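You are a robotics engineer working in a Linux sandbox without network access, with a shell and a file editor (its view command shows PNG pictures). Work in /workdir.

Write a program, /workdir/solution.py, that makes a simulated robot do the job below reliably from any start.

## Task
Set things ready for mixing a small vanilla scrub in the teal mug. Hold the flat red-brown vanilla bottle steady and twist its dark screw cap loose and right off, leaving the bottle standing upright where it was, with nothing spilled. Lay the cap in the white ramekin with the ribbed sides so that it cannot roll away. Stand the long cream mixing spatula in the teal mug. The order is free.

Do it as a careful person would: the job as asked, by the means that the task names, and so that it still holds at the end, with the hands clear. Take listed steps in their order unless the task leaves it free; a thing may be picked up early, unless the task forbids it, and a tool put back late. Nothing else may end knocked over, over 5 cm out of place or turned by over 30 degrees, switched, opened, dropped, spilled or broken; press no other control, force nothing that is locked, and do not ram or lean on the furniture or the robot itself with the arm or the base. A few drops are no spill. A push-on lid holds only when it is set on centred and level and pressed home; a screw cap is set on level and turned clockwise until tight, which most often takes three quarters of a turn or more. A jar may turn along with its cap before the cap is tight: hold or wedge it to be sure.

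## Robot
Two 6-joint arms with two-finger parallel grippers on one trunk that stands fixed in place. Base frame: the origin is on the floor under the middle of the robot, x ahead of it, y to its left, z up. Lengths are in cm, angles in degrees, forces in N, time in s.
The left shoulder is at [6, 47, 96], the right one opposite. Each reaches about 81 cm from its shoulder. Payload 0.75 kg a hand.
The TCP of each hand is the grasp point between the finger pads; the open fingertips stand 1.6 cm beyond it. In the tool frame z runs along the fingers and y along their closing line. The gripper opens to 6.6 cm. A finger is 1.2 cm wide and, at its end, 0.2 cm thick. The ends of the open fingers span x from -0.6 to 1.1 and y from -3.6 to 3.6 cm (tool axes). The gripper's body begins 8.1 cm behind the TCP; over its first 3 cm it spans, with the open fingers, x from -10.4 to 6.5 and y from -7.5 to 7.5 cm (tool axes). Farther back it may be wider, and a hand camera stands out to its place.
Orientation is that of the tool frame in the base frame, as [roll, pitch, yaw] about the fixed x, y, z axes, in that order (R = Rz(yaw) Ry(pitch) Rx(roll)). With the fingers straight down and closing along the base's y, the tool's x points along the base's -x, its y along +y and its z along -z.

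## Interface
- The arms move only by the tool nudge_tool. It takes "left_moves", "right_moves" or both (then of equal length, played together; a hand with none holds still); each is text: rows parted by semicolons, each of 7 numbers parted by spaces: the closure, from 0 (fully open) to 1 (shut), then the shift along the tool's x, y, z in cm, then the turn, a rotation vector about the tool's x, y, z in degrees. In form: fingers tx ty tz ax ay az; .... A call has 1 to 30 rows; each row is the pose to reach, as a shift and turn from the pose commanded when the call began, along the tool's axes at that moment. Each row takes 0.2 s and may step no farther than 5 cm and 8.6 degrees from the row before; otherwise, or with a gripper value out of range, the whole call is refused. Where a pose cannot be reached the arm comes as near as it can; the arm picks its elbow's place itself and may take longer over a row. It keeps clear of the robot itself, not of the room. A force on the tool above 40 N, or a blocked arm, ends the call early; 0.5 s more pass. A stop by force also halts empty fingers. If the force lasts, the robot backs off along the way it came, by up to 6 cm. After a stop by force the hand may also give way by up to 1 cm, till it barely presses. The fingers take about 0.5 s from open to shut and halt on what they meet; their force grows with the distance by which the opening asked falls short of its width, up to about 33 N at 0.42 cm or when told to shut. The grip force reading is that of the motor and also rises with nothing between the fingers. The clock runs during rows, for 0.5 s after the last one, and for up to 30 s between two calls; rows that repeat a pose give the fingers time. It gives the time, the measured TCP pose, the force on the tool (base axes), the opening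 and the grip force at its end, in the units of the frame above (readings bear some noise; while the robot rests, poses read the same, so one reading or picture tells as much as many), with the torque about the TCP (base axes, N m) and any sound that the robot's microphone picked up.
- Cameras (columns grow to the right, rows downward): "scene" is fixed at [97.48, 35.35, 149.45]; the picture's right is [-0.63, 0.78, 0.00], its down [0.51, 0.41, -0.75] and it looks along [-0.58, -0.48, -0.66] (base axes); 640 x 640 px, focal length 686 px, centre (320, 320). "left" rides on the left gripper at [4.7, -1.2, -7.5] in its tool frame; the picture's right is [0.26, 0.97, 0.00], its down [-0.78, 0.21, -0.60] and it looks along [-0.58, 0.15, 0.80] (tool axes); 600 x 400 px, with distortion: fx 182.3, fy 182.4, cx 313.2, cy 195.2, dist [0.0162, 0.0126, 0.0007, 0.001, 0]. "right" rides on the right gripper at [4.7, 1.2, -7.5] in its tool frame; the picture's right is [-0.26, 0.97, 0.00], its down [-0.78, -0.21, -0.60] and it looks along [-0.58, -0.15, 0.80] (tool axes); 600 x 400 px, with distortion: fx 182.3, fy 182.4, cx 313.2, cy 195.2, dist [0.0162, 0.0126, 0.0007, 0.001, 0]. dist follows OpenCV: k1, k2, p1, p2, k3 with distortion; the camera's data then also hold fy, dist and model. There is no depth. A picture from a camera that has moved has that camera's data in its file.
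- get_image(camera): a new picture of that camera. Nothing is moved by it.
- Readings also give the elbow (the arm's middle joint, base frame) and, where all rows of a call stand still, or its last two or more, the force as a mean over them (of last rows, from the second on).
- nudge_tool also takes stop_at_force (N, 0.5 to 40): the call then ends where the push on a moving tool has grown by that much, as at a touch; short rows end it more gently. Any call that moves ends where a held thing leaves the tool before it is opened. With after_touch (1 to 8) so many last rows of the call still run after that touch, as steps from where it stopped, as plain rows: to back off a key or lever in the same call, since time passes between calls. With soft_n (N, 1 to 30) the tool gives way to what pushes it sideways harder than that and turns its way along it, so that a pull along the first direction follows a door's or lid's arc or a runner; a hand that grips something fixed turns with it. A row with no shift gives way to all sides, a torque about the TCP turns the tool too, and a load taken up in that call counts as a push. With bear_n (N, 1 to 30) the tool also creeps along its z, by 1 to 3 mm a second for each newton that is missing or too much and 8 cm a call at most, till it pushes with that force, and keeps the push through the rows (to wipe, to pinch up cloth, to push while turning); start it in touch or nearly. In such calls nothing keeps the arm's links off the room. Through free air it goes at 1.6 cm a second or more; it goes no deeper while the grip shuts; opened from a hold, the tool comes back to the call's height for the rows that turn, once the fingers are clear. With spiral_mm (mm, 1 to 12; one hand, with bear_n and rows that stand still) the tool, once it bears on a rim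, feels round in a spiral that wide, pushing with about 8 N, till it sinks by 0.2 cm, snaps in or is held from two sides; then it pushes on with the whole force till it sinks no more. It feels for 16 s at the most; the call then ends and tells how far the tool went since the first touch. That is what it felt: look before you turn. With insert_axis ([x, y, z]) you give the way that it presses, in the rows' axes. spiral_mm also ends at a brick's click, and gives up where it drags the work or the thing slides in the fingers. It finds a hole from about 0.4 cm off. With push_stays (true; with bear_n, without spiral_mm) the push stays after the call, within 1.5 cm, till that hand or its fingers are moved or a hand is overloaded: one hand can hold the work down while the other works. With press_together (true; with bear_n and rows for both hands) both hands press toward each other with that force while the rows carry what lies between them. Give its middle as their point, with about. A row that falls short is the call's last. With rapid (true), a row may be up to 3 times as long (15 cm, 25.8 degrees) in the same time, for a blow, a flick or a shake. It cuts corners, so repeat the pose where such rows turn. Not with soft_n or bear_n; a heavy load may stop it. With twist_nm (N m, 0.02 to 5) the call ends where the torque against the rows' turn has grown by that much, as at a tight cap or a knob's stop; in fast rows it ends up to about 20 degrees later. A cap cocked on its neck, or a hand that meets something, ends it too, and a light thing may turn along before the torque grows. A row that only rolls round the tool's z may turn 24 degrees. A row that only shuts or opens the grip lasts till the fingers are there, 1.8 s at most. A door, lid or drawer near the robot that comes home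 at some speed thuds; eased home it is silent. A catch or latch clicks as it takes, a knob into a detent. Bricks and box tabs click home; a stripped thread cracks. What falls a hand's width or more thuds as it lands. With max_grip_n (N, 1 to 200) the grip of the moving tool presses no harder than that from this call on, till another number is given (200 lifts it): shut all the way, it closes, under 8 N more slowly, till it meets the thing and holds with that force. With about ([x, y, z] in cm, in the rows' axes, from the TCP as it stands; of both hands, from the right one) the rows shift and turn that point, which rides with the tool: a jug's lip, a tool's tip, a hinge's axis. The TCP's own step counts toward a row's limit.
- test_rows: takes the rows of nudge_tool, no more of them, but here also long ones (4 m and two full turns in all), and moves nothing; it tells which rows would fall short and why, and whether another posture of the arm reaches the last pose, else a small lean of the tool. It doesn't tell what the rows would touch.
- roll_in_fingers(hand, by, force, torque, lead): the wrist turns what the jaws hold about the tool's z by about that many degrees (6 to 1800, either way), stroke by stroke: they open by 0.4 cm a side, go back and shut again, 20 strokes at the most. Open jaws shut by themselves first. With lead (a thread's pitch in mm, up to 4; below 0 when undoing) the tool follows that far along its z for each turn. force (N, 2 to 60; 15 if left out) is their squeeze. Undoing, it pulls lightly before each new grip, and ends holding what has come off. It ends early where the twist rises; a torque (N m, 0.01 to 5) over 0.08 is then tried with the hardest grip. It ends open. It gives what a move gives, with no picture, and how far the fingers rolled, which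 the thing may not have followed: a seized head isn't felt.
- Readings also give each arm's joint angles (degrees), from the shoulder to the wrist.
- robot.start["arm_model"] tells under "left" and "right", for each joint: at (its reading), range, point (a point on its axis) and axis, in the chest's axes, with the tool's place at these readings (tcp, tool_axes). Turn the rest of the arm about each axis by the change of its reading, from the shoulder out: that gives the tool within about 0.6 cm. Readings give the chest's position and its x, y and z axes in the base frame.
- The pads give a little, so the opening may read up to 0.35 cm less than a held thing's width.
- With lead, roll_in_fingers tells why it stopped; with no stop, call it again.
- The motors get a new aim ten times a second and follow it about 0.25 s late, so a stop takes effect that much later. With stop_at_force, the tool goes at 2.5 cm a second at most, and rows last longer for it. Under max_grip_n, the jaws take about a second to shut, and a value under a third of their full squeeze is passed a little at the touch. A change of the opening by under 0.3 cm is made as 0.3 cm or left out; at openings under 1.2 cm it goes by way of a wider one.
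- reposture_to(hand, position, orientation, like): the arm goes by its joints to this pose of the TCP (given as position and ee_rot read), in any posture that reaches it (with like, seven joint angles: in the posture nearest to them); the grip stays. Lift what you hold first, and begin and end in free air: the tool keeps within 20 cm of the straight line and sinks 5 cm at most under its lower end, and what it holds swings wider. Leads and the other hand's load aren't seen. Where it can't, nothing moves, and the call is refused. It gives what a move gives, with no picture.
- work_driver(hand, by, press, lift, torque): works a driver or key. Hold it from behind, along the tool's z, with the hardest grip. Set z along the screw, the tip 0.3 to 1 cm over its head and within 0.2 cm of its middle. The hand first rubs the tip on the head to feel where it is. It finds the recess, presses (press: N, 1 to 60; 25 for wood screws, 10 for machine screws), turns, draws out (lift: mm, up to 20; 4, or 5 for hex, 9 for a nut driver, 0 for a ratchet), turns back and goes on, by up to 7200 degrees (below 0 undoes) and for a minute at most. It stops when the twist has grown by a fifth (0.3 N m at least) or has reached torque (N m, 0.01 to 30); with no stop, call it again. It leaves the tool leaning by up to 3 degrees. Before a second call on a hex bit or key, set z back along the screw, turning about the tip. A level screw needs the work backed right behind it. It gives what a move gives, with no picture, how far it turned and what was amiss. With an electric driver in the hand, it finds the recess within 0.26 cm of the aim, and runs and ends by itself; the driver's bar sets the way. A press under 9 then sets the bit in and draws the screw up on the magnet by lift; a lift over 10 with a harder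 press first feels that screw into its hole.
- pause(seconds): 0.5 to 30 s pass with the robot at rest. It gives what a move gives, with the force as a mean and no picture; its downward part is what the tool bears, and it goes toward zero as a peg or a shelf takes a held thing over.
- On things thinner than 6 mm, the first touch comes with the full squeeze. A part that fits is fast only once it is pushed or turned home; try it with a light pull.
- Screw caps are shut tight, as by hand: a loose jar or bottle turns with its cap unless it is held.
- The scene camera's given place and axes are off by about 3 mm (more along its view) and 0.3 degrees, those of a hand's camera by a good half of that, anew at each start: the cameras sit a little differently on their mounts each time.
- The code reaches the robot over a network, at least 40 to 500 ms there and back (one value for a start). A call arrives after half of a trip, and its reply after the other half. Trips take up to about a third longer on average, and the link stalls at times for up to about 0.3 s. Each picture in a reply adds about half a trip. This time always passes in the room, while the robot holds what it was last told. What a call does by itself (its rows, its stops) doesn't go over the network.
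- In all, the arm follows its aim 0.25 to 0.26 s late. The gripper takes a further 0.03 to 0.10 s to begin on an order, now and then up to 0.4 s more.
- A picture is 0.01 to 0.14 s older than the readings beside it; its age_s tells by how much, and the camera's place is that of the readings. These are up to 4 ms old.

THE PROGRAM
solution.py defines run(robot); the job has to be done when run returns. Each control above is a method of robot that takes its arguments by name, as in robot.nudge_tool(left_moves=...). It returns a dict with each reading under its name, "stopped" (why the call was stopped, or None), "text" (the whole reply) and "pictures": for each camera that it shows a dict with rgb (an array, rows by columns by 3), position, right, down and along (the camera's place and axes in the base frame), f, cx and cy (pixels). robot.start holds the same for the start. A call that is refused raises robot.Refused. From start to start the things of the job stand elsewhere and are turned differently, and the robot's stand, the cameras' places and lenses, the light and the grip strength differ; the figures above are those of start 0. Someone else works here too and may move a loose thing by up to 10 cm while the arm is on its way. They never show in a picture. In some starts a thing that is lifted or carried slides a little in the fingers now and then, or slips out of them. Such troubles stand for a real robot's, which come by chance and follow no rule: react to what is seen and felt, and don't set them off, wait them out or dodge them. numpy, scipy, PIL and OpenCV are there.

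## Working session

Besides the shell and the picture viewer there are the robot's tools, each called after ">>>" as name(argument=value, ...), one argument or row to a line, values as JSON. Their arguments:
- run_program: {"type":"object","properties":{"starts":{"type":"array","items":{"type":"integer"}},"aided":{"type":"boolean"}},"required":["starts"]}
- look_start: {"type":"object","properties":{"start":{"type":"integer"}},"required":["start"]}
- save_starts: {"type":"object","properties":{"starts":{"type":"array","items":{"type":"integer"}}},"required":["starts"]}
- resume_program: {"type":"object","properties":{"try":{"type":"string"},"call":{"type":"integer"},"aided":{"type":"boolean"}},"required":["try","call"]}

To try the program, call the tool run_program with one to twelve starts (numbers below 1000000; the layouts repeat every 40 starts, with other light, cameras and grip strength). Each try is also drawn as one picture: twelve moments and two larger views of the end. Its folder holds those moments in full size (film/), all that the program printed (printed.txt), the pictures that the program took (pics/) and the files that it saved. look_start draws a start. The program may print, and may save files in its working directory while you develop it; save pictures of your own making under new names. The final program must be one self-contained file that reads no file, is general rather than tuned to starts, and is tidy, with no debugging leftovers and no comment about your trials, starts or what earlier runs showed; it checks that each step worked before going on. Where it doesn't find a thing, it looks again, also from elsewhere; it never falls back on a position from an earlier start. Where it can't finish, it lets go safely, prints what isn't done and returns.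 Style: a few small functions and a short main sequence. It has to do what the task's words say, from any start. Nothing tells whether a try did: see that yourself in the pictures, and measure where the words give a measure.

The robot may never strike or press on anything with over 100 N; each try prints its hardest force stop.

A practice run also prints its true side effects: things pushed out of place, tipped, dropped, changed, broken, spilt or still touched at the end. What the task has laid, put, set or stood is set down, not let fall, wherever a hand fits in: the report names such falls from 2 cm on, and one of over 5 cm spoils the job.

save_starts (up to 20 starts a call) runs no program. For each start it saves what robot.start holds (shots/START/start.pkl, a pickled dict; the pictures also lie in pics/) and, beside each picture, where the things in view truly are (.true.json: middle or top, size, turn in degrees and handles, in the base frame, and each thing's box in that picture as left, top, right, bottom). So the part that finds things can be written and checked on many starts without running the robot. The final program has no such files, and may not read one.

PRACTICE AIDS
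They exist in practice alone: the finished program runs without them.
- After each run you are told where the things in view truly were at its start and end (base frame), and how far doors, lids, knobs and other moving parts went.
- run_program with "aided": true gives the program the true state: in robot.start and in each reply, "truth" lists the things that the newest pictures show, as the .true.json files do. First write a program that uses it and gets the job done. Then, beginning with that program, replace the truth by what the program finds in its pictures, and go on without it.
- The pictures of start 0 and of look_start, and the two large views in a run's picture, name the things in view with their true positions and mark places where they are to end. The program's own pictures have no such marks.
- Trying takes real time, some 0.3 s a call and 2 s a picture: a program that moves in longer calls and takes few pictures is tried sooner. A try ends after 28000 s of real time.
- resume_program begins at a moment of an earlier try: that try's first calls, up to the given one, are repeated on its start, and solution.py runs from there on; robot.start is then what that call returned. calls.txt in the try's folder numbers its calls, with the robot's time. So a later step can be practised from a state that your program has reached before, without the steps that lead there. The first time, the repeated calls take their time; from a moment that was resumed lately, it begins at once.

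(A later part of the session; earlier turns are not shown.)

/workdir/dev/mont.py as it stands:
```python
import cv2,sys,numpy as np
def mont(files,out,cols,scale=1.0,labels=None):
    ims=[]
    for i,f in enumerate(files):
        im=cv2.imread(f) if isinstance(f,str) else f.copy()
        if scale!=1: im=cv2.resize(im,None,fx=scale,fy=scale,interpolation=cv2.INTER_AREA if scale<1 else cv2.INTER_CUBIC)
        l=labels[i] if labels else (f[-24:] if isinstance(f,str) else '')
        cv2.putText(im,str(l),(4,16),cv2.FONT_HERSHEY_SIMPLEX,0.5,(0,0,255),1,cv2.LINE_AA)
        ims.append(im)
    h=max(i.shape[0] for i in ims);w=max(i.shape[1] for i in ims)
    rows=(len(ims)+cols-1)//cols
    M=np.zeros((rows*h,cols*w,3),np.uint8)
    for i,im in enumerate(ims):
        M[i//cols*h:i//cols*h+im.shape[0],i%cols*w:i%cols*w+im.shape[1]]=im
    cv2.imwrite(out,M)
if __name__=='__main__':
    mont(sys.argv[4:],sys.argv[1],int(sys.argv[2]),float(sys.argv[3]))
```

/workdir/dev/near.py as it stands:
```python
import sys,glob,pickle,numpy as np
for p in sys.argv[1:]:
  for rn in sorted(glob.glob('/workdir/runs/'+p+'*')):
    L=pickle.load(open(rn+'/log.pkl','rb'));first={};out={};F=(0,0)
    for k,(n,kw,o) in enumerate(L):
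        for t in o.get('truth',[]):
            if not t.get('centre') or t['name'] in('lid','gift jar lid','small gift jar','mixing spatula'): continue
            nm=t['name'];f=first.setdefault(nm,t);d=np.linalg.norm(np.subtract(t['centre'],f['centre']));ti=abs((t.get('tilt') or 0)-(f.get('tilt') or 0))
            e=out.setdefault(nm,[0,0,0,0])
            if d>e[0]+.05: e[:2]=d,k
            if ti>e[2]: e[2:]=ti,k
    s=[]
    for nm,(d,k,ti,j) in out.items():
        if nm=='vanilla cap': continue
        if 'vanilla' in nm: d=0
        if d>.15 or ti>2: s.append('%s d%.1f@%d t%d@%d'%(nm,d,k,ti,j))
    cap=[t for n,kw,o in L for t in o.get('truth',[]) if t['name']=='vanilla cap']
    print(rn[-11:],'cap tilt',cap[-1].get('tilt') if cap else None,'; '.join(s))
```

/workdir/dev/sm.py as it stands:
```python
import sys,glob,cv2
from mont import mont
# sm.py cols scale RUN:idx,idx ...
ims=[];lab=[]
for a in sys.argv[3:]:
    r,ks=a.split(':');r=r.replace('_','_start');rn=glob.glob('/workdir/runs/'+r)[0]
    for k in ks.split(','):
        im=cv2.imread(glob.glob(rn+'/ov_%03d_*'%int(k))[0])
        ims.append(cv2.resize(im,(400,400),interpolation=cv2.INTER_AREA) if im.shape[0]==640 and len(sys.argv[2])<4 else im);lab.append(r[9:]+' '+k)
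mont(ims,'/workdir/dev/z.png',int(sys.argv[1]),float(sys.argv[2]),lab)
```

>>> run_program(
  starts=[108,109,112,119,87,88,80,82,83],
  aided=true,
)

```text
start 108: the program ran to its end; ended at 500 s after 278 calls; force stops 0; side effects: none; picture: runs/028_start108/film.png
truly, at the start (base frame, cm): vanilla extract bottle middle [51.8, -2.3, 81.1], turned -153.0 degrees; vanilla cap middle [51.8, -2.3, 85.8], turned -153.0 degrees; table ramekin top [38.4, 1.8, 76.8], turned 76.0 degrees; mixing spatula middle [59.2, 9.8, 76.2], turned 45.0 degrees; mug middle [48.3, -14.0, 80.7], turned 154.0 degrees; ramekin middle [38.4, 1.8, 78.3], turned 76.0 degrees; lid middle [55.9, 17.0, 83.4], turned -25.0 degrees; eucalyptus oil bottle middle [55.9, 17.0, 80.0], turned -25.0 degrees; gift jar lid middle [64.7, 24.4, 81.1], turned -5.0 degrees; gift jar lid middle [67.5, 11.0, 81.1], turned -45.0 degrees; small gift jar middle [64.7, 24.4, 78.8], turned -5.0 degrees; small gift jar middle [67.5, 11.0, 78.8], turned -45.0 degrees
truly, at the end (base frame, cm): vanilla extract bottle middle [51.7, -2.3, 81.1], turned -153.0 degrees; vanilla cap middle [38.3, 1.8, 77.5], turned 159.0 degrees; table ramekin top [38.3, 1.9, 76.8], turned 78.0 degrees; mixing spatula middle [48.4, -13.3, 83.8], turned -39.0 degrees; mug middle [48.3, -14.0, 80.7], turned 154.0 degrees; lid middle [55.9, 17.0, 83.4], turned -25.0 degrees; eucalyptus oil bottle middle [55.9, 17.0, 80.0], turned -25.0 degrees; ramekin middle [38.3, 1.9, 78.3], turned 78.0 degrees; gift jar lid middle [64.7, 24.4, 81.1], turned -5.0 degrees; small gift jar middle [64.7, 24.4, 78.8], turned -5.0 degrees
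truly, parts that move: dial turns from 0 (shut) to 355 (open) degrees: 0 at the start, 0 to 0 on the way, 0 at the end
Trouble: the spatula is no longer where it was
Trouble: the left arm was stopped: stopped in row 6 (left hand): the held thing left the tool; the commanded pose is now the measured one
Done.

start 109: the program ran to its end; ended at 654 s after 386 calls; force stops 0; side effects: none; picture: runs/028_start109/film.png
truly, at the start (base frame, cm): vanilla extract bottle middle [48.4, -6.4, 81.1], turned 131.0 degrees; vanilla cap middle [48.4, -6.4, 85.8], turned 131.0 degrees; table ramekin top [40.2, -0.6, 76.8], turned 93.0 degrees; mixing spatula middle [60.1, 3.8, 76.2], turned -71.0 degrees; mug middle [75.1, -21.0, 80.7], turned -74.0 degrees; ramekin middle [40.2, -0.6, 78.3], turned 93.0 degrees; lid middle [55.9, 17.0, 83.4], turned -25.0 degrees; eucalyptus oil bottle middle [55.9, 17.0, 80.0], turned -25.0 degrees; gift jar lid middle [67.5, 11.0, 81.1], turned -45.0 degrees; gift jar lid middle [64.7, 24.4, 81.1], turned -5.0 degrees; small gift jar middle [67.5, 11.0, 78.8], turned -45.0 degrees; small gift jar middle [64.7, 24.4, 78.8], turned -5.0 degrees
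truly, at the end (base frame, cm): vanilla extract bottle middle [49.8, -7.5, 81.1], turned 130.0 degrees; vanilla cap middle [40.1, -0.5, 77.5], turned -102.0 degrees; mixing spatula middle [72.9, -20.4, 83.9], turned 38.0 degrees; mug middle [75.1, -21.0, 80.7], turned -74.0 degrees; lid middle [55.9, 17.0, 83.4], turned -25.0 degrees; eucalyptus oil bottle middle [55.9, 17.0, 80.0], turned -25.0 degrees; gift jar lid middle [64.7, 24.4, 81.1], turned -5.0 degrees; ramekin middle [40.2, -0.6, 78.3], turned 93.0 degrees; small gift jar middle [64.7, 24.4, 78.8], turned -5.0 degrees
truly, parts that move: dial turns from 0 (shut) to 355 (open) degrees: 0 at the start, 0 to 0 on the way, 0 at the end
Trouble: the spatula is no longer where it was
Done.

start 112: the program ran to its end; ended at 423 s after 215 calls; force stops 0; side effects: none; picture: runs/028_start112/film.png
truly, at the start (base frame, cm): vanilla extract bottle middle [48.9, -2.9, 81.1], turned 23.0 degrees; vanilla cap middle [48.9, -2.9, 85.8], turned 23.0 degrees; table ramekin top [41.2, 7.4, 76.8], turned 121.0 degrees; mixing spatula middle [59.2, 9.7, 76.2], turned 45.0 degrees; mug middle [66.8, -22.9, 80.7], turned 170.0 degrees; ramekin middle [41.2, 7.4, 78.3], turned 121.0 degrees; lid middle [55.9, 17.0, 83.4], turned -25.0 degrees; eucalyptus oil bottle middle [55.9, 17.0, 80.0], turned -25.0 degrees; gift jar lid middle [64.7, 24.4, 81.1], turned -5.0 degrees; gift jar lid middle [67.5, 11.0, 81.1], turned -45.0 degrees; small gift jar middle [64.7, 24.4, 78.8], turned -5.0 degrees
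truly, at the end (base frame, cm): vanilla extract bottle middle [48.9, -3.0, 81.1], turned 23.0 degrees; vanilla cap middle [41.2, 8.1, 77.5], turned -44.0 degrees; table ramekin top [41.2, 7.6, 76.8], turned 122.0 degrees; mixing spatula middle [67.5, -24.9, 83.9], turned 56.0 degrees; mug middle [66.8, -22.9, 80.7], turned 170.0 degrees; lid middle [55.9, 17.0, 83.4], turned -25.0 degrees; ramekin middle [41.2, 7.6, 78.3], turned 122.0 degrees; eucalyptus oil bottle middle [55.9, 17.0, 80.0], turned -25.0 degrees; gift jar lid middle [64.7, 24.4, 81.1], turned -5.0 degrees; small gift jar middle [64.7, 24.4, 78.8], turned -5.0 degrees
truly, parts that move: dial turns from 0 (shut) to 355 (open) degrees: 0 at the start, 0 to 0 on the way, 0 at the end
Done.

start 119: the program ran to its end; ended at 456 s after 281 calls; force stops 0; side effects: none; picture: runs/028_start119/film.png
truly, at the start (base frame, cm): vanilla extract bottle middle [51.5, 11.3, 81.1], turned -77.0 degrees; vanilla cap middle [51.5, 11.3, 85.8], turned -77.0 degrees; table ramekin top [32.8, 13.6, 76.8], turned 50.0 degrees; mixing spatula middle [63.3, 18.6, 76.2], turned 43.0 degrees; mug middle [53.6, -9.0, 80.7], turned 78.0 degrees; lid middle [48.8, 31.1, 83.4], turned -25.0 degrees; eucalyptus oil bottle middle [48.8, 31.1, 80.0], turned -25.0 degrees; ramekin middle [32.8, 13.6, 78.3], turned 50.0 degrees; gift jar lid middle [60.5, 25.1, 81.1], turned -45.0 degrees; gift jar lid middle [57.6, 38.5, 81.1], turned -5.0 degrees; small gift jar middle [60.5, 25.1, 78.8], turned -45.0 degrees; small gift jar middle [57.6, 38.5, 78.8], turned -5.0 degrees
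truly, at the end (base frame, cm): vanilla extract bottle middle [52.0, 11.2, 81.1], turned -75.0 degrees; vanilla cap middle [32.7, 13.3, 77.5], turned -69.0 degrees; table ramekin top [32.8, 13.6, 76.8], turned 50.0 degrees; mixing spatula middle [51.3, -10.2, 83.9], turned -15.0 degrees; mug middle [53.6, -9.0, 80.7], turned 78.0 degrees; lid middle [48.8, 31.1, 83.4], turned -25.0 degrees; eucalyptus oil bottle middle [48.8, 31.1, 80.0], turned -25.0 degrees; ramekin middle [32.8, 13.6, 78.3], turned 50.0 degrees; gift jar lid middle [57.6, 38.5, 81.1], turned -5.0 degrees; gift jar lid middle [60.5, 25.1, 81.1], turned -45.0 degrees; small gift jar middle [57.6, 38.5, 78.8], turned -5.0 degrees; small gift jar middle [60.5, 25.1, 78.8], turned -45.0 degrees
Trouble: no way to bring the spatula to its place
Done.

start 87: the program ran to its end; ended at 411 s after 241 calls; force stops 0; side effects: none; picture: runs/028_start87/film.png
truly, at the start (base frame, cm): vanilla extract bottle middle [45.1, 5.5, 81.1], turned -92.0 degrees; vanilla cap middle [45.1, 5.5, 85.8], turned -92.0 degrees; table ramekin top [35.3, -0.1, 76.8], turned -166.0 degrees; mixing spatula middle [51.8, 14.0, 76.2], turned 140.0 degrees; mug middle [59.2, -8.5, 80.7], turned 45.0 degrees; ramekin middle [35.3, -0.1, 78.3], turned -166.0 degrees; lid middle [48.8, 24.0, 83.4], turned -25.0 degrees; eucalyptus oil bottle middle [48.8, 24.0, 80.0], turned -25.0 degrees; gift jar lid middle [60.5, 18.0, 81.1], turned -45.0 degrees; gift jar lid middle [57.6, 31.5, 81.1], turned -5.0 degrees; small gift jar middle [60.5, 18.0, 78.8], turned -45.0 degrees; small gift jar middle [57.6, 31.5, 78.8], turned -5.0 degrees
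truly, at the end (base frame, cm): vanilla extract bottle middle [45.3, 5.5, 81.1], turned -93.0 degrees; vanilla cap middle [35.0, 0.1, 77.5], turned -4.0 degrees; table ramekin top [35.3, -0.1, 76.8], turned -166.0 degrees; mixing spatula middle [56.8, -11.4, 83.8], turned 56.0 degrees; mug middle [59.2, -8.5, 80.7], turned 45.0 degrees; lid middle [48.8, 24.0, 83.4], turned -25.0 degrees; eucalyptus oil bottle middle [48.8, 24.0, 80.0], turned -25.0 degrees; gift jar lid middle [57.6, 31.5, 81.1], turned -5.0 degrees; small gift jar middle [57.6, 31.5, 78.8], turned -5.0 degrees; gift jar lid middle [60.5, 18.0, 81.1], turned -45.0 degrees; ramekin middle [35.3, -0.1, 78.3], turned -166.0 degrees; small gift jar middle [60.5, 18.0, 78.8], turned -45.0 degrees
truly, parts that move: dial turns from 0 (shut) to 355 (open) degrees: 0 at the start, 0 to 0 on the way, 0 at the end
Done.

start 88: the program ran to its end; ended at 276 s after 164 calls; force stops 0; side effects: none; picture: runs/028_start88/film.png
truly, at the start (base frame, cm): vanilla extract bottle middle [44.2, -0.9, 81.1], turned -85.0 degrees; vanilla cap middle [44.2, -0.9, 85.8], turned -85.0 degrees; table ramekin top [28.0, 5.9, 76.8], turned -123.0 degrees; mixing spatula middle [41.6, 11.9, 76.2], turned -59.0 degrees; mug middle [40.5, -11.2, 80.7], turned 150.0 degrees; ramekin middle [28.0, 5.9, 78.3], turned -123.0 degrees; lid middle [60.0, -11.5, 83.4], turned -105.0 degrees; gift jar lid middle [55.5, 0.0, 81.1], turned -90.0 degrees; lid middle [51.5, 12.5, 83.4], turned -70.0 degrees; small gift jar middle [55.5, 0.0, 78.8], turned -90.0 degrees; tea tree oil bottle middle [60.0, -11.5, 80.0], turned -105.0 degrees; lid middle [63.5, -18.5, 83.4], turned -80.0 degrees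; eucalyptus oil bottle middle [51.5, 12.5, 80.0], turned -70.0 degrees; lavender oil bottle middle [63.5, -18.5, 80.0], turned -80.0 degrees; gift jar lid middle [63.0, 11.5, 81.1], turned -50.0 degrees; metal screw band middle [58.5, -35.1, 76.8], turned -60.0 degrees
truly, at the end (base frame, cm): vanilla extract bottle middle [44.1, -1.2, 81.1], turned -84.0 degrees; vanilla cap middle [28.0, 6.5, 77.5], turned 113.0 degrees; table ramekin top [28.0, 5.9, 76.8], turned -123.0 degrees; mixing spatula middle [44.1, -12.6, 83.9], turned 168.0 degrees; mug middle [40.5, -11.2, 80.7], turned 150.0 degrees; lid middle [51.5, 12.5, 83.4], turned -70.0 degrees; eucalyptus oil bottle middle [51.5, 12.5, 80.0], turned -70.0 degrees; ramekin middle [28.0, 5.9, 78.3], turned -123.0 degrees; metal screw band middle [58.5, -35.1, 76.8], turned -60.0 degrees; lid middle [63.5, -18.5, 83.4], turned -80.0 degrees; flat metal lid middle [58.5, -35.2, 76.1], turned -76.0 degrees; lid middle [60.0, -11.5, 83.4], turned -105.0 degrees; honey bottle middle [61.6, -45.9, 78.8], turned -66.0 degrees; lavender oil bottle middle [63.5, -18.5, 80.0], turned -80.0 degrees; tea tree oil bottle middle [60.0, -11.5, 80.0], turned -105.0 degrees; gift jar lid middle [63.0, 11.5, 81.1], turned -50.0 degrees
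truly, parts that move: dial turns from 0 (shut) to 355 (open) degrees: 0 at the start, 0 to 0 on the way, 0 at the end
Done.

start 80: the program ran to its end; ended at 298 s after 199 calls; force stops 0; side effects: none; picture: runs/028_start80/film.png
truly, at the start (base frame, cm): vanilla extract bottle middle [51.0, -3.7, 81.1], turned 7.0 degrees; vanilla cap middle [51.0, -3.7, 85.8], turned 7.0 degrees; table ramekin top [39.0, 10.3, 76.8], turned 83.0 degrees; mixing spatula middle [49.3, 17.5, 76.2], turned 132.0 degrees; mug middle [67.6, -21.6, 80.7], turned -40.0 degrees; ramekin middle [39.0, 10.3, 78.3], turned 83.0 degrees; lid middle [55.9, 24.0, 83.4], turned -25.0 degrees; eucalyptus oil bottle middle [55.9, 24.0, 80.0], turned -25.0 degrees; gift jar lid middle [67.5, 18.0, 81.1], turned -45.0 degrees; small gift jar middle [67.5, 18.0, 78.8], turned -45.0 degrees; gift jar lid middle [64.7, 31.5, 81.1], turned -5.0 degrees
truly, at the end (base frame, cm): vanilla extract bottle middle [51.3, -3.9, 81.1], turned 7.0 degrees; vanilla cap middle [39.6, 11.4, 77.5], turned 10.0 degrees; table ramekin top [38.8, 10.0, 76.8], turned 82.0 degrees; mixing spatula middle [64.2, -20.5, 83.9], turned 0.0 degrees; mug middle [67.6, -21.6, 80.7], turned -40.0 degrees; lid middle [55.9, 24.0, 83.4], turned -25.0 degrees; ramekin middle [38.8, 10.0, 78.3], turned 82.0 degrees; eucalyptus oil bottle middle [55.9, 24.0, 80.0], turned -25.0 degrees; gift jar lid middle [64.7, 31.5, 81.1], turned -5.0 degrees; small gift jar middle [64.7, 31.5, 78.8], turned -5.0 degrees
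truly, parts that move: dial turns from 0 (shut) to 355 (open) degrees: 0 at the start, 0 to 0 on the way, 0 at the end
Done.

start 82: the program ran to its end; ended at 340 s after 206 calls; force stops 0; side effects: none; picture: runs/028_start82/film.png
truly, at the start (base frame, cm): vanilla extract bottle middle [50.8, 7.9, 81.1], turned -131.0 degrees; vanilla cap middle [50.8, 7.9, 85.8], turned -131.0 degrees; table ramekin top [30.0, 13.0, 76.8], turned -4.0 degrees; mixing spatula middle [50.6, 19.3, 76.2], turned 149.0 degrees; mug middle [51.4, -6.1, 80.7], turned 17.0 degrees; ramekin middle [30.0, 13.0, 78.3], turned -4.0 degrees; lid middle [48.8, 31.1, 83.4], turned -25.0 degrees; eucalyptus oil bottle middle [48.8, 31.1, 80.0], turned -25.0 degrees
truly, at the end (base frame, cm): vanilla extract bottle middle [50.8, 7.9, 81.1], turned -132.0 degrees; vanilla cap middle [30.0, 12.9, 77.5], turned 85.0 degrees; table ramekin top [30.0, 13.0, 76.8], turned -4.0 degrees; mixing spatula middle [51.5, -7.2, 83.9], turned 160.0 degrees; mug middle [51.4, -6.1, 80.7], turned 17.0 degrees; lid middle [48.8, 31.1, 83.4], turned -25.0 degrees; eucalyptus oil bottle middle [48.8, 31.1, 80.0], turned -25.0 degrees; ramekin middle [30.0, 13.0, 78.3], turned -4.0 degrees; gift jar lid middle [57.6, 38.6, 81.1], turned -5.0 degrees; gift jar lid middle [60.4, 25.1, 81.1], turned -45.0 degrees; small gift jar middle [57.6, 38.6, 78.8], turned -5.0 degrees; small gift jar middle [60.4, 25.1, 78.8], turned -45.0 degrees
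Done.

start 83: the program ran to its end; ended at 611 s after 350 calls; force stops 0; side effects: none; picture: runs/028_start83/film.png
truly, at the start (base frame, cm): vanilla extract bottle middle [44.1, 9.8, 81.1], turned -178.0 degrees; vanilla cap middle [44.1, 9.8, 85.8], turned -178.0 degrees; table ramekin top [31.5, 15.6, 76.8], turned 128.0 degrees; mixing spatula middle [58.3, 17.2, 76.2], turned 131.0 degrees; mug middle [61.8, -6.6, 80.7], turned -2.0 degrees; lid middle [48.8, 31.1, 83.4], turned -25.0 degrees; eucalyptus oil bottle middle [48.8, 31.1, 80.0], turned -25.0 degrees; ramekin middle [31.5, 15.6, 78.3], turned 128.0 degrees; gift jar lid middle [60.4, 25.1, 81.1], turned -45.0 degrees; gift jar lid middle [57.6, 38.6, 81.1], turned -5.0 degrees; small gift jar middle [60.4, 25.1, 78.8], turned -45.0 degrees; small gift jar middle [57.6, 38.6, 78.8], turned -5.0 degrees; lid middle [71.8, 20.2, 83.4], turned -60.0 degrees; tea tree oil bottle middle [71.8, 20.2, 80.0], turned -60.0 degrees; dial middle [67.2, 49.5, 80.8], turned to 0.0 degrees (shut 0.0, open 355.0); white sugar tub lid middle [76.4, 37.5, 83.2], turned -51.0 degrees
truly, at the end (base frame, cm): vanilla extract bottle middle [43.5, 9.3, 81.1], turned 4.0 degrees; vanilla cap middle [31.9, 16.8, 77.5], turned -168.0 degrees; table ramekin top [31.5, 15.6, 76.8], turned 128.0 degrees; mixing spatula middle [49.7, -5.3, 76.2], turned 131.0 degrees; mug middle [61.8, -6.6, 80.7], turned -2.0 degrees; lid middle [48.8, 31.1, 83.4], turned -25.0 degrees; eucalyptus oil bottle middle [48.8, 31.1, 80.0], turned -25.0 degrees; ramekin middle [31.5, 15.6, 78.3], turned 128.0 degrees; gift jar lid middle [57.6, 38.6, 81.1], turned -5.0 degrees; gift jar lid middle [60.4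, 25.1, 81.1], turned -45.0 degrees; small gift jar middle [57.6, 38.6, 78.8], turned -5.0 degrees; small gift jar middle [60.4, 25.1, 78.8], turned -45.0 degrees
truly, parts that move: dial turns from 0 (shut) to 355 (open) degrees: 0 at the start, 0 to 0 on the way, 0 at the end
Trouble: the spatula is no longer where it was
Trouble: the right arm was stopped: stopped in row 7 (right hand): the held thing left the tool; the commanded pose is now the measured one
Trouble: the right arm was stopped: stopped in row 5 (right hand): the held thing left the tool; the commanded pose is now the measured one
Trouble: the bottle is no longer where it was
Done.
```

```bash
cd /workdir/runs; grep -v -E "missing\?|swing|look |stroke|turned" 028_start83/notes.txt | cut -c1-200
```

```text
[29] doubtful []
[29] plan_uncapping 35.4 ('right', 4.6, np.float64(60.0), array([0., 0., 0.]), True)
[33] check mug 1.00 1.03 [-0.07  0.03  0.  ]
[33] check capped 0.94 1.02 [0.01 0.07 0.  ]
[33] check ramekin 1.00 1.05 [ 0.11 -0.1   0.  ]
[33] check spatula 1.00 1.07 [-0.07 -0.01  0.  ]
[39] at [ 0.02  0.01 -0.03 -0.04 -0.17  0.09]
[40] took capped 4.57 [-0.    0.04  0.01  0.1  -0.34  0.27] ext [43.9, 9.8, 81.1] -178.0 cap [43.9, 9.8, 85.8] -178.0 pat [58.3, 17.2, 76.2] 131.0
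[73] pull -0.03 [-0.39  0.29  0.01] 2.23 ext [44.0, 10.3, 81.1] -179.0 cap [44.0, 10.3, 86.1] 121.0 pat [58.3, 17.2, 76.2] 131.0
[80] pull 0.10 [-0.24  0.25  0.27] 2.23 ext [43.9, 9.9, 81.3] -179.0 cap [43.9, 9.9, 86.4] 170.0 pat [58.3, 17.2, 76.2] 131.0
[87] pull 1.12 [-0.12  0.15  1.12] 2.23 ext [44.1, 9.7, 81.1] -179.0 cap [44.0, 9.8, 87.3] -140.0 pat [58.3, 17.2, 76.2] 131.0
[88] put_in 17.3 inf None
[91] check mug 1.00 1.12 [-0.15 -0.05  0.  ]
[91] check bottle 0.46 1.00 [0.21 0.38 0.  ]
[91] check ramekin 0.49 0.98 [ 0.06 -0.23  0.  ]
[91] check spatula 1.00 1.07 [-0.12 -0.02  0.  ]
[94] check mug 1.00 1.09 [-0.14 -0.05  0.  ]
[94] check bottle 0.47 1.00 [0.2  0.38 0.  ]
[94] check ramekin 0.46 0.94 [ 0.11 -0.2   0.  ]
[94] check spatula 1.00 1.07 [-0.16 -0.01  0.  ]
[97] check mug 1.00 1.10 [-0.14 -0.05  0.  ]
[97] check bottle 0.47 1.00 [0.2  0.38 0.  ]
[97] check ramekin 0.30 0.96 [ 0.18 -0.38  0.  ]
[97] check spatula 1.00 1.07 [-0.15 -0.03  0.  ]
[99] stow [-0.08 -0.12  0.   -0.01 -0.24 -0.02] ext [44.1, 9.8, 81.1] -179.0 cap [31.8, 16.0, 78.4] -161.0 pat [58.3, 17.2, 76.2] 131.0
[101] let_go [1.99 3.54 3.93 5.01 8.97]
[107] cap_in left 0.1287517
[109] let_go [1.74 6.03 4.58 5.27 8.54]
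[112] plan_stowing 39.9 spatula ('left', np.float64(-6.0), np.float64(20.0), None, None)
[116] check mug 1.00 1.05 [-0.14 -0.05  0.  ]
[116] check bottle 1.00 0.93 [0.12 0.46 0.  ]
[116] check ramekin 1.00 1.03 [ 0.12 -0.15  0.  ]
[116] check spatula 0.64 1.09 [-0.22  0.03  0.  ]
[119] TROUBLE the spatula is no longer where it was
[122] let_go [0.07 0.84 1.65 2.5  3.29]
[127] cap_in scene 0.084183335
[151] doubtful []
[151] plan_stowing 46.6 spatula ('left', np.float64(-3.0), np.float64(30.0), None, array([-14., -10.,   0.]))
[155] check mug 1.00 1.07 [-0.08  0.05  0.  ]
[155] check bottle 0.63 0.89 [0.07 0.08 0.  ]
[155] check ramekin 1.00 1.03 [ 0.14 -0.14  0.  ]
[155] check spatula 0.79 1.05 [-0.07  0.    0.  ]
[161] touch 0.6 -0.3161326407991112 [-22.4, 17.3, 7.3]
[162] touch 1 -0.37471598326001754 [-23.0, 19.9, 13.2]
[162] at [ 0.26 -0.12 -0.37 -0.38 -0.21  0.5 ]
[163] took spatula 1.12 [ 0.51 -0.21 -0.25 -0.78 -0.85  0.29] ext [44.1, 9.8, 81.1] -179.0 cap [31.9, 16.8, 77.5] -168.0 pat [58.1, 7.2, 76.3] 133.0
[167] hanging [0. 0.] 0.00 [1187. 4904.  115.] [1187. 4904.  115.]
[167] put_in inf 45.3 [44. -3. 76.]
[172] set [ 0.02 -0.16  0.13 -0.36 -0.15  0.  ] 1.08 ext [44.1, 9.8, 81.1] -179.0 cap [31.9, 16.8, 77.5] -168.0 pat [43.9, -3.0, 76.7] 132.0
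[175] let_go [0.71 1.34 2.12 3.46 4.46]
[179] plan_stowing 5.8 spatula ('right', np.float64(-4.0), np.float64(0.0), None, None)
[183] check mug 1.00 0.89 [-0.08  0.05  0.  ]
[183] check bottle 0.98 0.97 [0.09 0.03 0.  ]
[183] check ramekin 0.91 1.03 [ 0.14 -0.15  0.  ]
[183] check spatula 0.48 1.08 [-0.   0.1  0. ]
[189] touch 0.6 -0.5775311558875131 [3.1, 1.7, 8.4]
[190] touch 1 -0.6277474138753263 [-22.2, -23.0, 10.0]
[190] at [-0.01  0.13 -0.63 -0.09 -0.05 -0.05]
[191] took spatula 1.15 [ 0.18  0.18 -0.58  0.12 -0.26 -0.16] ext [44.1, 9.8, 81.1] -179.0 cap [31.9, 16.8, 77.5] -168.0 pat [43.9, -3.0, 76.3] 133.0
[192] STOPPED nudge_tool stopped in row 7 (right hand): the held thing left the tool; the commanded pose is now the measured one
[192] TROUBLE the right arm was stopped: stopped in row 7 (right hand): the held thing left the tool; the commanded pose is now the measured one
[196] let_go [0.01 0.81 1.61 2.42 3.22]
[201] cap_in scene 0.09020156
[225] doubtful []
[225] plan_stowing 5.9 spatula ('right', np.float64(-4.0), np.float64(0.0), None, None)
[229] check mug 1.00 0.91 [-0.09 -0.02  0.  ]
[229] check bottle 1.00 0.97 [0.04 0.05 0.  ]
[229] check ramekin 1.00 1.03 [ 0.08 -0.12  0.  ]
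[229] check spatula 0.48 1.08 [-0.04  0.12  0.  ]
[238] touch 0.6 -0.4854655107120607 [-4.2, -5.6, 9.1]
[239] touch 1 -0.43445754000708803 [-16.8, -17.3, 13.6]
[239] at [ 0.04  0.01 -0.43  0.2  -0.09  0.49]
[240] took spatula 1.12 [ 0.17  0.18 -0.48  0.48 -0.24  0.56] ext [44.1, 9.8, 81.1] -179.0 cap [31.9, 16.8, 77.5] -168.0 pat [44.6, -3.2, 76.3] 132.0
[244] hanging [0. 0.] 0.00 [ 620.  -49. 5630.] [ 620.  -49. 5630.]
[244] put_in 1.1 inf None
[245] STOPPED nudge_tool stopped in row 5 (right hand): the held thing left the tool; the commanded pose is now the measured one
[245] TROUBLE the right arm was stopped: stopped in row 5 (right hand): the held thing left the tool; the commanded pose is now the measured one
[249] let_go [0.  2.4 3.2]
[254] spatula_in scene 0.62909603
[254] cap_in scene 0.08463511
[278] doubtful ['bottle']
[283] check mug 1.00 1.07 [-0.1   0.05  0.  ]
[283] check ramekin 0.00 0.00 [0. 0. 0.]
[283] check bottle 0.86 0.92 [ 0.01 -0.01  0.  ]
[288] TROUBLE the bottle is no longer where it was
[291] let_go [1.36 2.2  2.89 3.92 4.72]
[297] spatula_in scene 0.67275965
[297] cap_in scene 0.08699593
[321] doubtful ['bottle']
[325] check mug 1.00 1.06 [-0.12  0.06  0.  ]
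[325] check ramekin 0.00 0.00 [0. 0. 0.]
[325] check bottle 0.86 0.92 [ 0.01 -0.02  0.  ]
[331] at [-0.04 -0.05  0.01 -0.19  0.04 -0.02]
[332] took bottle 2.48 [-0.06 -0.03 -0.08 -0.12  0.11 -0.02] ext [44.1, 9.9, 81.1] 179.0 cap [31.9, 16.8, 77.5] -168.0 pat [49.7, -5.3, 76.2] 131.0
[342] set [-0.   -0.09 -0.07 -0.26 -0.02 -0.07] 2.48 ext [43.5, 9.4, 81.1] 3.0 cap [31.9, 16.8, 77.5] -168.0 pat [49.7, -5.3, 76.2] 131.0
[345] let_go [2.32 3.17 3.76 5.04 5.82]
[350] check mug 1.00 1.04 [-0.12  0.05  0.  ]
[350] check ramekin 1.00 1.03 [ 0.15 -0.12  0.  ]
[350] check bottle 1.00 1.01 [-0.55  0.02  0.  ]
[350] cpu 62
```

View /workdir/runs/028_start83/film.png

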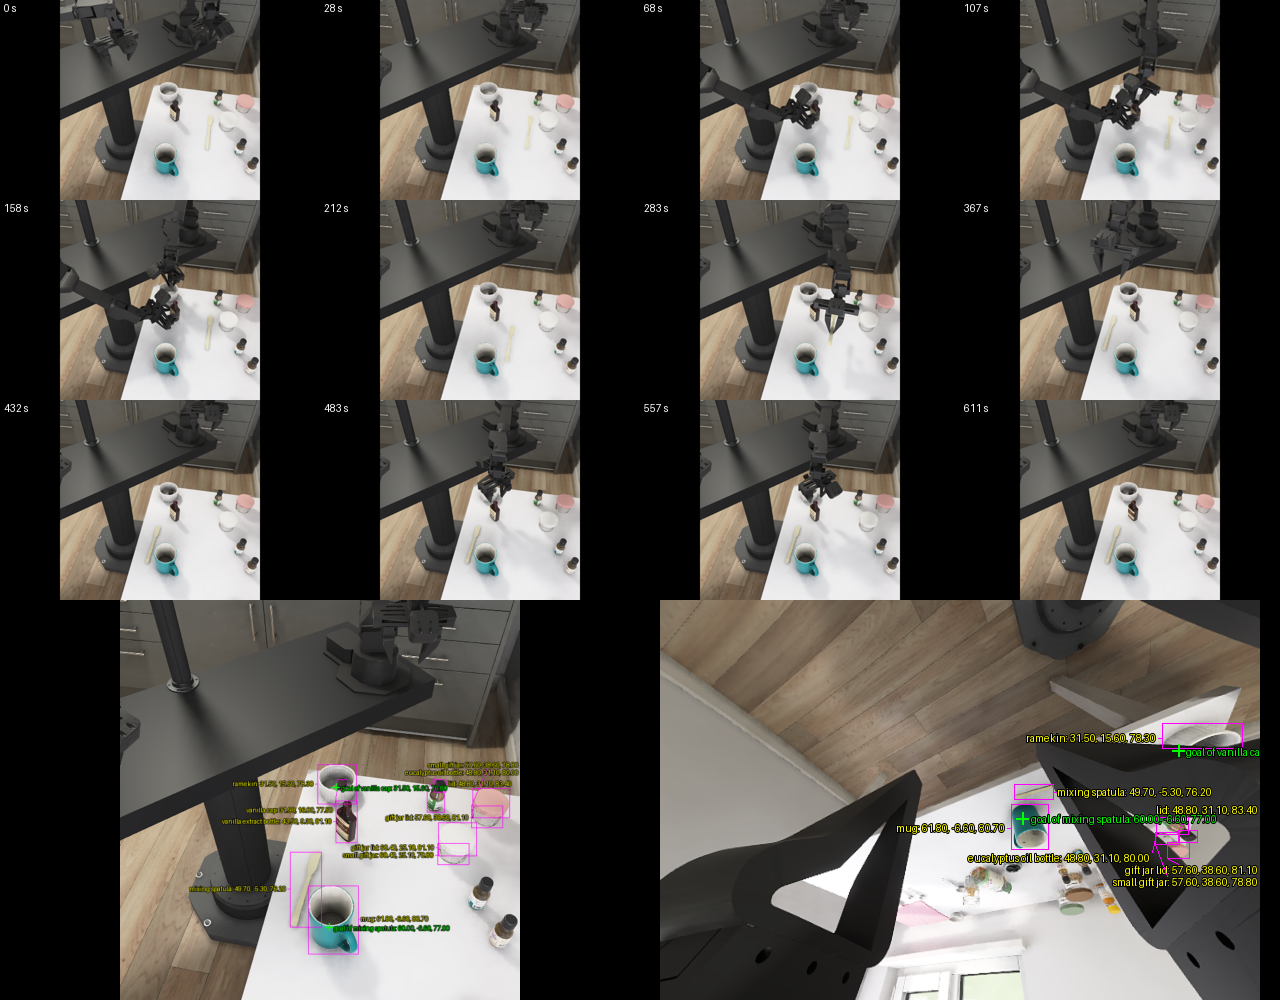

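```bash
cd /workdir/runs; for s in 109 119; do echo == $s; grep -v -E "missing\?|swing|look |stroke|turned|check |touch|let_go| at " 028_start$s/notes.txt | cut -c1-200; done; cd ../dev; python near.py 028; grep -E "^\[28[3-8]\]" ../runs/028_start83/notes.txt; python sm.py 3 1 028_83:284,286,288,326,328,330
```

```text
== 109
[29] doubtful []
[29] plan_uncapping 153.4 ('right', 4.6, np.float64(25.0), array([  4.,  -1., -30.]), False)
[40] took capped 4.56 [ 0.14  0.07  0.11  0.07 -0.24  0.22] ext [48.4, -6.2, 81.1] 132.0 cap [48.4, -6.2, 85.8] 132.0 pat [60.1, 3.8, 76.2] -71.0
[45] set [ 0.12  0.17  0.08  0.37 -0.58  0.16] 4.56 ext [52.5, -6.9, 81.1] 101.0 cap [52.5, -6.9, 85.8] 101.0 pat [60.1, 3.8, 76.2] -71.0
[52] plan_uncapping 46.4 ('left', 2.5, np.float64(60.0), array([0., 0., 0.]), True)
[64] took capped 2.46 [-0.04 -0.11 -0.    0.23 -0.36 -0.08] ext [52.4, -6.9, 81.1] 101.0 cap [52.4, -6.9, 85.8] 101.0 pat [60.1, 3.8, 76.2] -71.0
[97] pull 0.06 [-0.19 -0.15  0.26] 2.22 ext [52.2, -7.5, 81.3] 100.0 cap [52.2, -7.5, 86.3] 39.0 pat [60.1, 3.8, 76.2] -71.0
[104] pull -0.01 [-0.13 -0.22  0.32] 2.22 ext [52.7, -7.5, 81.3] 100.0 cap [52.7, -7.5, 86.4] 90.0 pat [60.1, 3.8, 76.2] -71.0
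[111] pull 1.05 [ 0.01 -0.12  1.05] 2.22 ext [52.9, -7.2, 81.1] 101.0 cap [52.9, -7.4, 87.2] 140.0 pat [60.1, 3.8, 76.2] -71.0
[120] put_in 18.2 inf None
[131] stow [-0.13 -0.04 -0.1   0.05  0.08 -0.09] ext [53.0, -7.2, 81.1] 101.0 cap [39.8, -0.8, 78.1] -98.0 pat [60.1, 3.8, 76.2] -71.0
[139] cap_in right 0.06578517
[149] took bottle 4.56 [ 0.22 -0.11  0.09  0.34 -0.35 -0.06] ext [53.1, -7.5, 81.1] 100.0 cap [40.1, -0.5, 77.5] -102.0 pat [60.1, 3.8, 76.2] -71.0
[155] set [ 0.07  0.08 -0.02  0.35 -0.16 -0.06] 4.56 ext [48.6, -6.5, 81.1] 131.0 cap [40.1, -0.5, 77.5] -102.0 pat [60.1, 3.8, 76.2] -71.0
[161] plan_stowing inf spatula None
[161] plan_making_way 52.05461048987026 [ 1.02 -0.97  0.    0.    0.    0.  ]
[172] took bottle 4.56 [ 0.12 -0.    0.07  0.11  0.32 -0.27] ext [48.7, -6.7, 81.1] 130.0 cap [40.1, -0.5, 77.5] -102.0 pat [60.1, 3.8, 76.2] -71.0
[177] set [ 0.2   0.15  0.05  0.3  -0.46 -0.1 ] 4.56 ext [49.9, -7.4, 81.1] 131.0 cap [40.1, -0.5, 77.5] -102.0 pat [60.1, 3.8, 76.2] -71.0
[183] plan_stowing inf spatula None
[183] plan_making_way 52.3430931624342 [-0.2  -0.14  0.    0.    0.    0.  ]
[194] took bottle 4.56 [ 0.16 -0.02  0.03 -0.18 -0.12  0.46] ext [50.1, -7.7, 81.1] 130.0 cap [40.1, -0.5, 77.5] -102.0 pat [60.1, 3.8, 76.2] -71.0
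[199] set [ 0.12  0.05 -0.04  0.06 -0.18  0.02] 4.56 ext [49.9, -7.4, 81.1] 130.0 cap [40.1, -0.5, 77.5] -102.0 pat [60.1, 3.8, 76.2] -71.0
[205] plan_stowing inf spatula None
[205] plan_making_way 51.39413584715764 [-0.15 -0.08  0.    0.    0.    0.  ]
[216] took bottle 4.56 [ 0.1   0.15 -0.04  0.05 -0.15  0.26] ext [50.1, -7.4, 81.2] 130.0 cap [40.1, -0.5, 77.5] -102.0 pat [60.1, 3.8, 76.2] -71.0
[221] set [ 0.14 -0.1  -0.1  -0.06 -0.25 -0.35] 4.56 ext [49.8, -7.5, 81.1] 130.0 cap [40.1, -0.5, 77.5] -102.0 pat [60.1, 3.8, 76.2] -71.0
[227] plan_stowing 192.9 spatula ('left', np.float64(-5.0), np.float64(20.0), (np.float64(18.0), np.float64(0.0)), array([ -5.,   5., 118.]))
[235] TROUBLE the spatula is no longer where it was
[243] cap_in scene 0.021162987
[267] doubtful []
[267] cap_in scene 0.021162271
[267] cap_in left 0.11420381
[267] plan_stowing 148.4 spatula ('left', np.float64(-2.0), np.float64(20.0), None, array([  2.,   3., 118.]))
[279] took spatula 1.01 [-0.07 -0.46 -0.37 -0.83 -0.09  0.08] ext [49.8, -7.5, 81.1] 130.0 cap [40.1, -0.5, 77.5] -102.0 pat [52.9, 5.7, 76.3] -69.0
[283] hanging [0. 0.] 0.00 [ 455. 7200.  181.] [ 455. 7200.  181.]
[283] put_in inf inf None
[288] set [-0.03  0.03 -0.18  0.28  0.08 -0.18] 1.01 ext [49.8, -7.5, 81.1] 130.0 cap [40.1, -0.5, 77.5] -102.0 pat [51.5, 4.9, 76.5] -39.0
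[294] plan_stowing 130.1 spatula ('left', np.float64(-5.0), np.float64(0.0), None, array([ 4.,  4., 89.]))
[309] took spatula 1.25 [-0.5  -0.77 -0.36 -0.75  0.01 -0.18] ext [49.8, -7.5, 81.1] 130.0 cap [40.1, -0.5, 77.5] -102.0 pat [51.0, 4.2, 76.3] -38.0
[313] hanging [0. 0.] 0.00 [ 730. 3723.  140.] [ 730. 3723.  140.]
[313] put_in inf 152.0 [56.    9.   76.28]
[318] set [ 0.11 -0.17  0.04 -0.35 -0.35 -0.22] 1.25 ext [49.8, -7.5, 81.1] 130.0 cap [40.1, -0.5, 77.5] -102.0 pat [55.5, 8.6, 77.0] 51.0
[324] plan_stowing 78.7 spatula ('right', np.float64(-6.0), np.float64(30.0), None, None)
[337] took spatula 1.25 [ 0.22  0.24 -0.01  0.64 -0.84  0.11] ext [49.8, -7.5, 81.1] 130.0 cap [40.1, -0.5, 77.5] -102.0 pat [55.8, 8.5, 76.3] 52.0
[341] hanging [0. 0.] 0.00 [ 616.  158. 1985.] [ 616.  158. 1985.]
[341] put_in 0.2 inf None
[347] hanging [0. 0.] 0.00 [ 803.  -24. 1554.] [ 803.  -24. 1554.]
[356] stow [ 0.05 -0.06  0.21  0.04 -0.24 -0.07] ext [49.8, -7.5, 81.1] 130.0 cap [40.1, -0.5, 77.5] -102.0 pat [73.0, -20.6, 85.5] 39.0
[365] spatula_in right 0.47134292
[365] spatula_in scene 0.4482551
[368] spatula_in left 0
[371] spatula_in left 0
[374] spatula_in left 0.035060752
[375] spatula_in scene 0.43551153
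[380] spatula_in right 0.5089817
[383] spatula_in right 0.7408107
[386] cpu 102
== 119
[29] doubtful []
[29] plan_uncapping 124.1 ('left', 2.5, np.float64(25.0), array([ -3.,   3., -30.]), False)
[39] took capped 2.5 [ 0.07  0.02  0.01 -0.27 -0.58  0.43] ext [51.5, 11.3, 81.1] -76.0 cap [51.6, 11.3, 85.8] -76.0 pat [63.3, 18.6, 76.2] 43.0
[44] set [-0.03 -0.06 -0.02 -0.2   0.17 -0.14] 2.5 ext [48.2, 13.7, 81.1] -108.0 cap [48.2, 13.7, 85.8] -108.0 pat [63.3, 18.6, 76.2] 43.0
[50] plan_uncapping 28.6 ('right', 2.5, np.float64(75.0), array([0., 0., 0.]), True)
[65] took capped 2.46 [ 0.1   0.02 -0.09  0.01  0.07  0.42] ext [48.2, 13.7, 81.1] -108.0 cap [48.2, 13.7, 85.8] -108.0 pat [63.3, 18.6, 76.2] 43.0
[99] pull 0.19 [-0.25  0.21  0.25] 2.21 ext [48.1, 13.9, 81.3] -108.0 cap [48.1, 13.9, 86.3] -170.0 pat [63.3, 18.6, 76.2] 43.0
[107] pull 0.09 [-0.31  0.18  0.41] 2.21 ext [48.0, 13.9, 81.4] -108.0 cap [48.0, 13.8, 86.5] -120.0 pat [63.3, 18.6, 76.2] 43.0
[114] pull 1.10 [-0.06 -0.06  1.1 ] 2.21 ext [48.1, 13.6, 81.1] -108.0 cap [48.1, 13.6, 87.3] -70.0 pat [63.3, 18.6, 76.2] 43.0
[124] put_in 12.0 inf None
[135] stow [-0.05  0.07 -0.22  0.2  -0.02 -0.06] ext [48.1, 13.6, 81.1] -107.0 cap [32.7, 13.3, 78.5] -69.0 pat [63.3, 18.6, 76.2] 43.0
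[143] cap_in left 0.12309618
[156] took bottle 2.5 [-0.03  0.15 -0.02  0.06 -0.1   0.4 ] ext [48.1, 13.7, 81.1] -107.0 cap [32.7, 13.3, 77.5] -69.0 pat [63.3, 18.6, 76.2] 43.0
[161] set [ 0.08 -0.08 -0.06 -0.26  0.07  0.32] 2.5 ext [51.5, 11.0, 81.1] -75.0 cap [32.7, 13.3, 77.5] -69.0 pat [63.3, 18.6, 76.2] 43.0
[167] plan_stowing inf spatula None
[167] plan_making_way 129.0240800932492 [-6.29 -0.52  0.    0.    0.    0.  ]
[180] took bottle 2.46 [ 0.   -0.1  -0.02 -0.39 -0.24 -0.43] ext [51.5, 11.0, 81.1] -76.0 cap [32.7, 13.3, 77.5] -69.0 pat [63.3, 18.6, 76.2] 43.0
[185] set [ 0.04 -0.02 -0.15 -0.27 -0.3  -0.45] 2.46 ext [45.2, 10.8, 81.1] -75.0 cap [32.7, 13.3, 77.5] -69.0 pat [63.3, 18.6, 76.2] 43.0
[191] plan_stowing inf spatula None
[191] plan_making_way inf None
[191] TROUBLE no way to bring the spatula to its place
[194] cap_in scene 0.0041413307
[218] doubtful []
[218] cap_in scene 0.0041703284
[218] cap_in left 0.12661022
[218] plan_stowing 117.9 spatula ('left', np.float64(-6.0), np.float64(20.0), (np.float64(-18.0), np.float64(3.0)), None)
[231] took spatula 1.25 [-1.78  2.9  -0.16 -0.11 -0.91  2.82] ext [45.2, 10.8, 81.1] -75.0 cap [32.7, 13.3, 77.5] -69.0 pat [62.5, 20.4, 76.3] 27.0
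[235] hanging [0. 0.] 0.00 [1147. 2699.   40.] [1147. 2699.   40.]
[235] put_in 3.6 inf None
[241] hanging [0. 0.] 0.00 [ 829. 2929.  296.] [ 829. 2929.  296.]
[250] stow [-0.14 -0.04 -0.29  0.24  0.22 -0.03] ext [45.2, 10.8, 81.1] -75.0 cap [32.7, 13.3, 77.5] -69.0 pat [52.1, -10.4, 85.8] -17.0
[259] spatula_in left 0.13933067
[259] spatula_in scene 0.87094826
[270] took bottle 2.5 [ 0.05 -0.12 -0.02  0.09 -0.18 -0.41] ext [45.3, 10.8, 81.1] -75.0 cap [32.7, 13.3, 77.5] -69.0 pat [51.3, -10.2, 83.9] -15.0
[274] set [ 0.55 -0.39  1.43 -1.04 -1.04  0.69] 2.5 ext [52.0, 11.2, 81.1] -75.0 cap [32.7, 13.3, 77.5] -69.0 pat [51.3, -10.2, 83.9] -15.0
[281] cpu 87
28_start108 cap tilt 0 
28_start109 cap tilt 0 
28_start112 cap tilt 0 ramekin d0.2@131 t0@0
28_start119 cap tilt 0 
028_start80 cap tilt 0 ramekin d0.4@123 t0@0
028_start82 cap tilt 0 
028_start83 cap tilt 0 
028_start87 cap tilt 0 
028_start88 cap tilt 0 
[283] check mug 1.00 1.07 [-0.1   0.05  0.  ]
[283] check ramekin 0.00 0.00 [0. 0. 0.]
[283] check bottle 0.86 0.92 [ 0.01 -0.01  0.  ]
[284] look left [-0.42  0.82  0.63 -0.38  2.29 -2.36  1.01 -0.68  0.91  0.41  0.76 -0.39] [44.45  9.5  76.  ]
[284] missing? left bottle 47 0.85
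[286] look left [-0.41  0.83  0.61 -0.37  2.29 -2.41  1.05 -0.66  0.82  0.03  0.89 -0.34] [44.45  9.56 76.  ]
[286] missing? left bottle 50 0.78
[288] look left [-0.41  0.83  0.58 -0.38  2.28 -2.44  1.1  -0.66  0.73 -0.35  1.02 -0.38] [44.55  9.6  76.  ]
[288] missing? left bottle 53 0.47
[288] TROUBLE the bottle is no longer where it was
```

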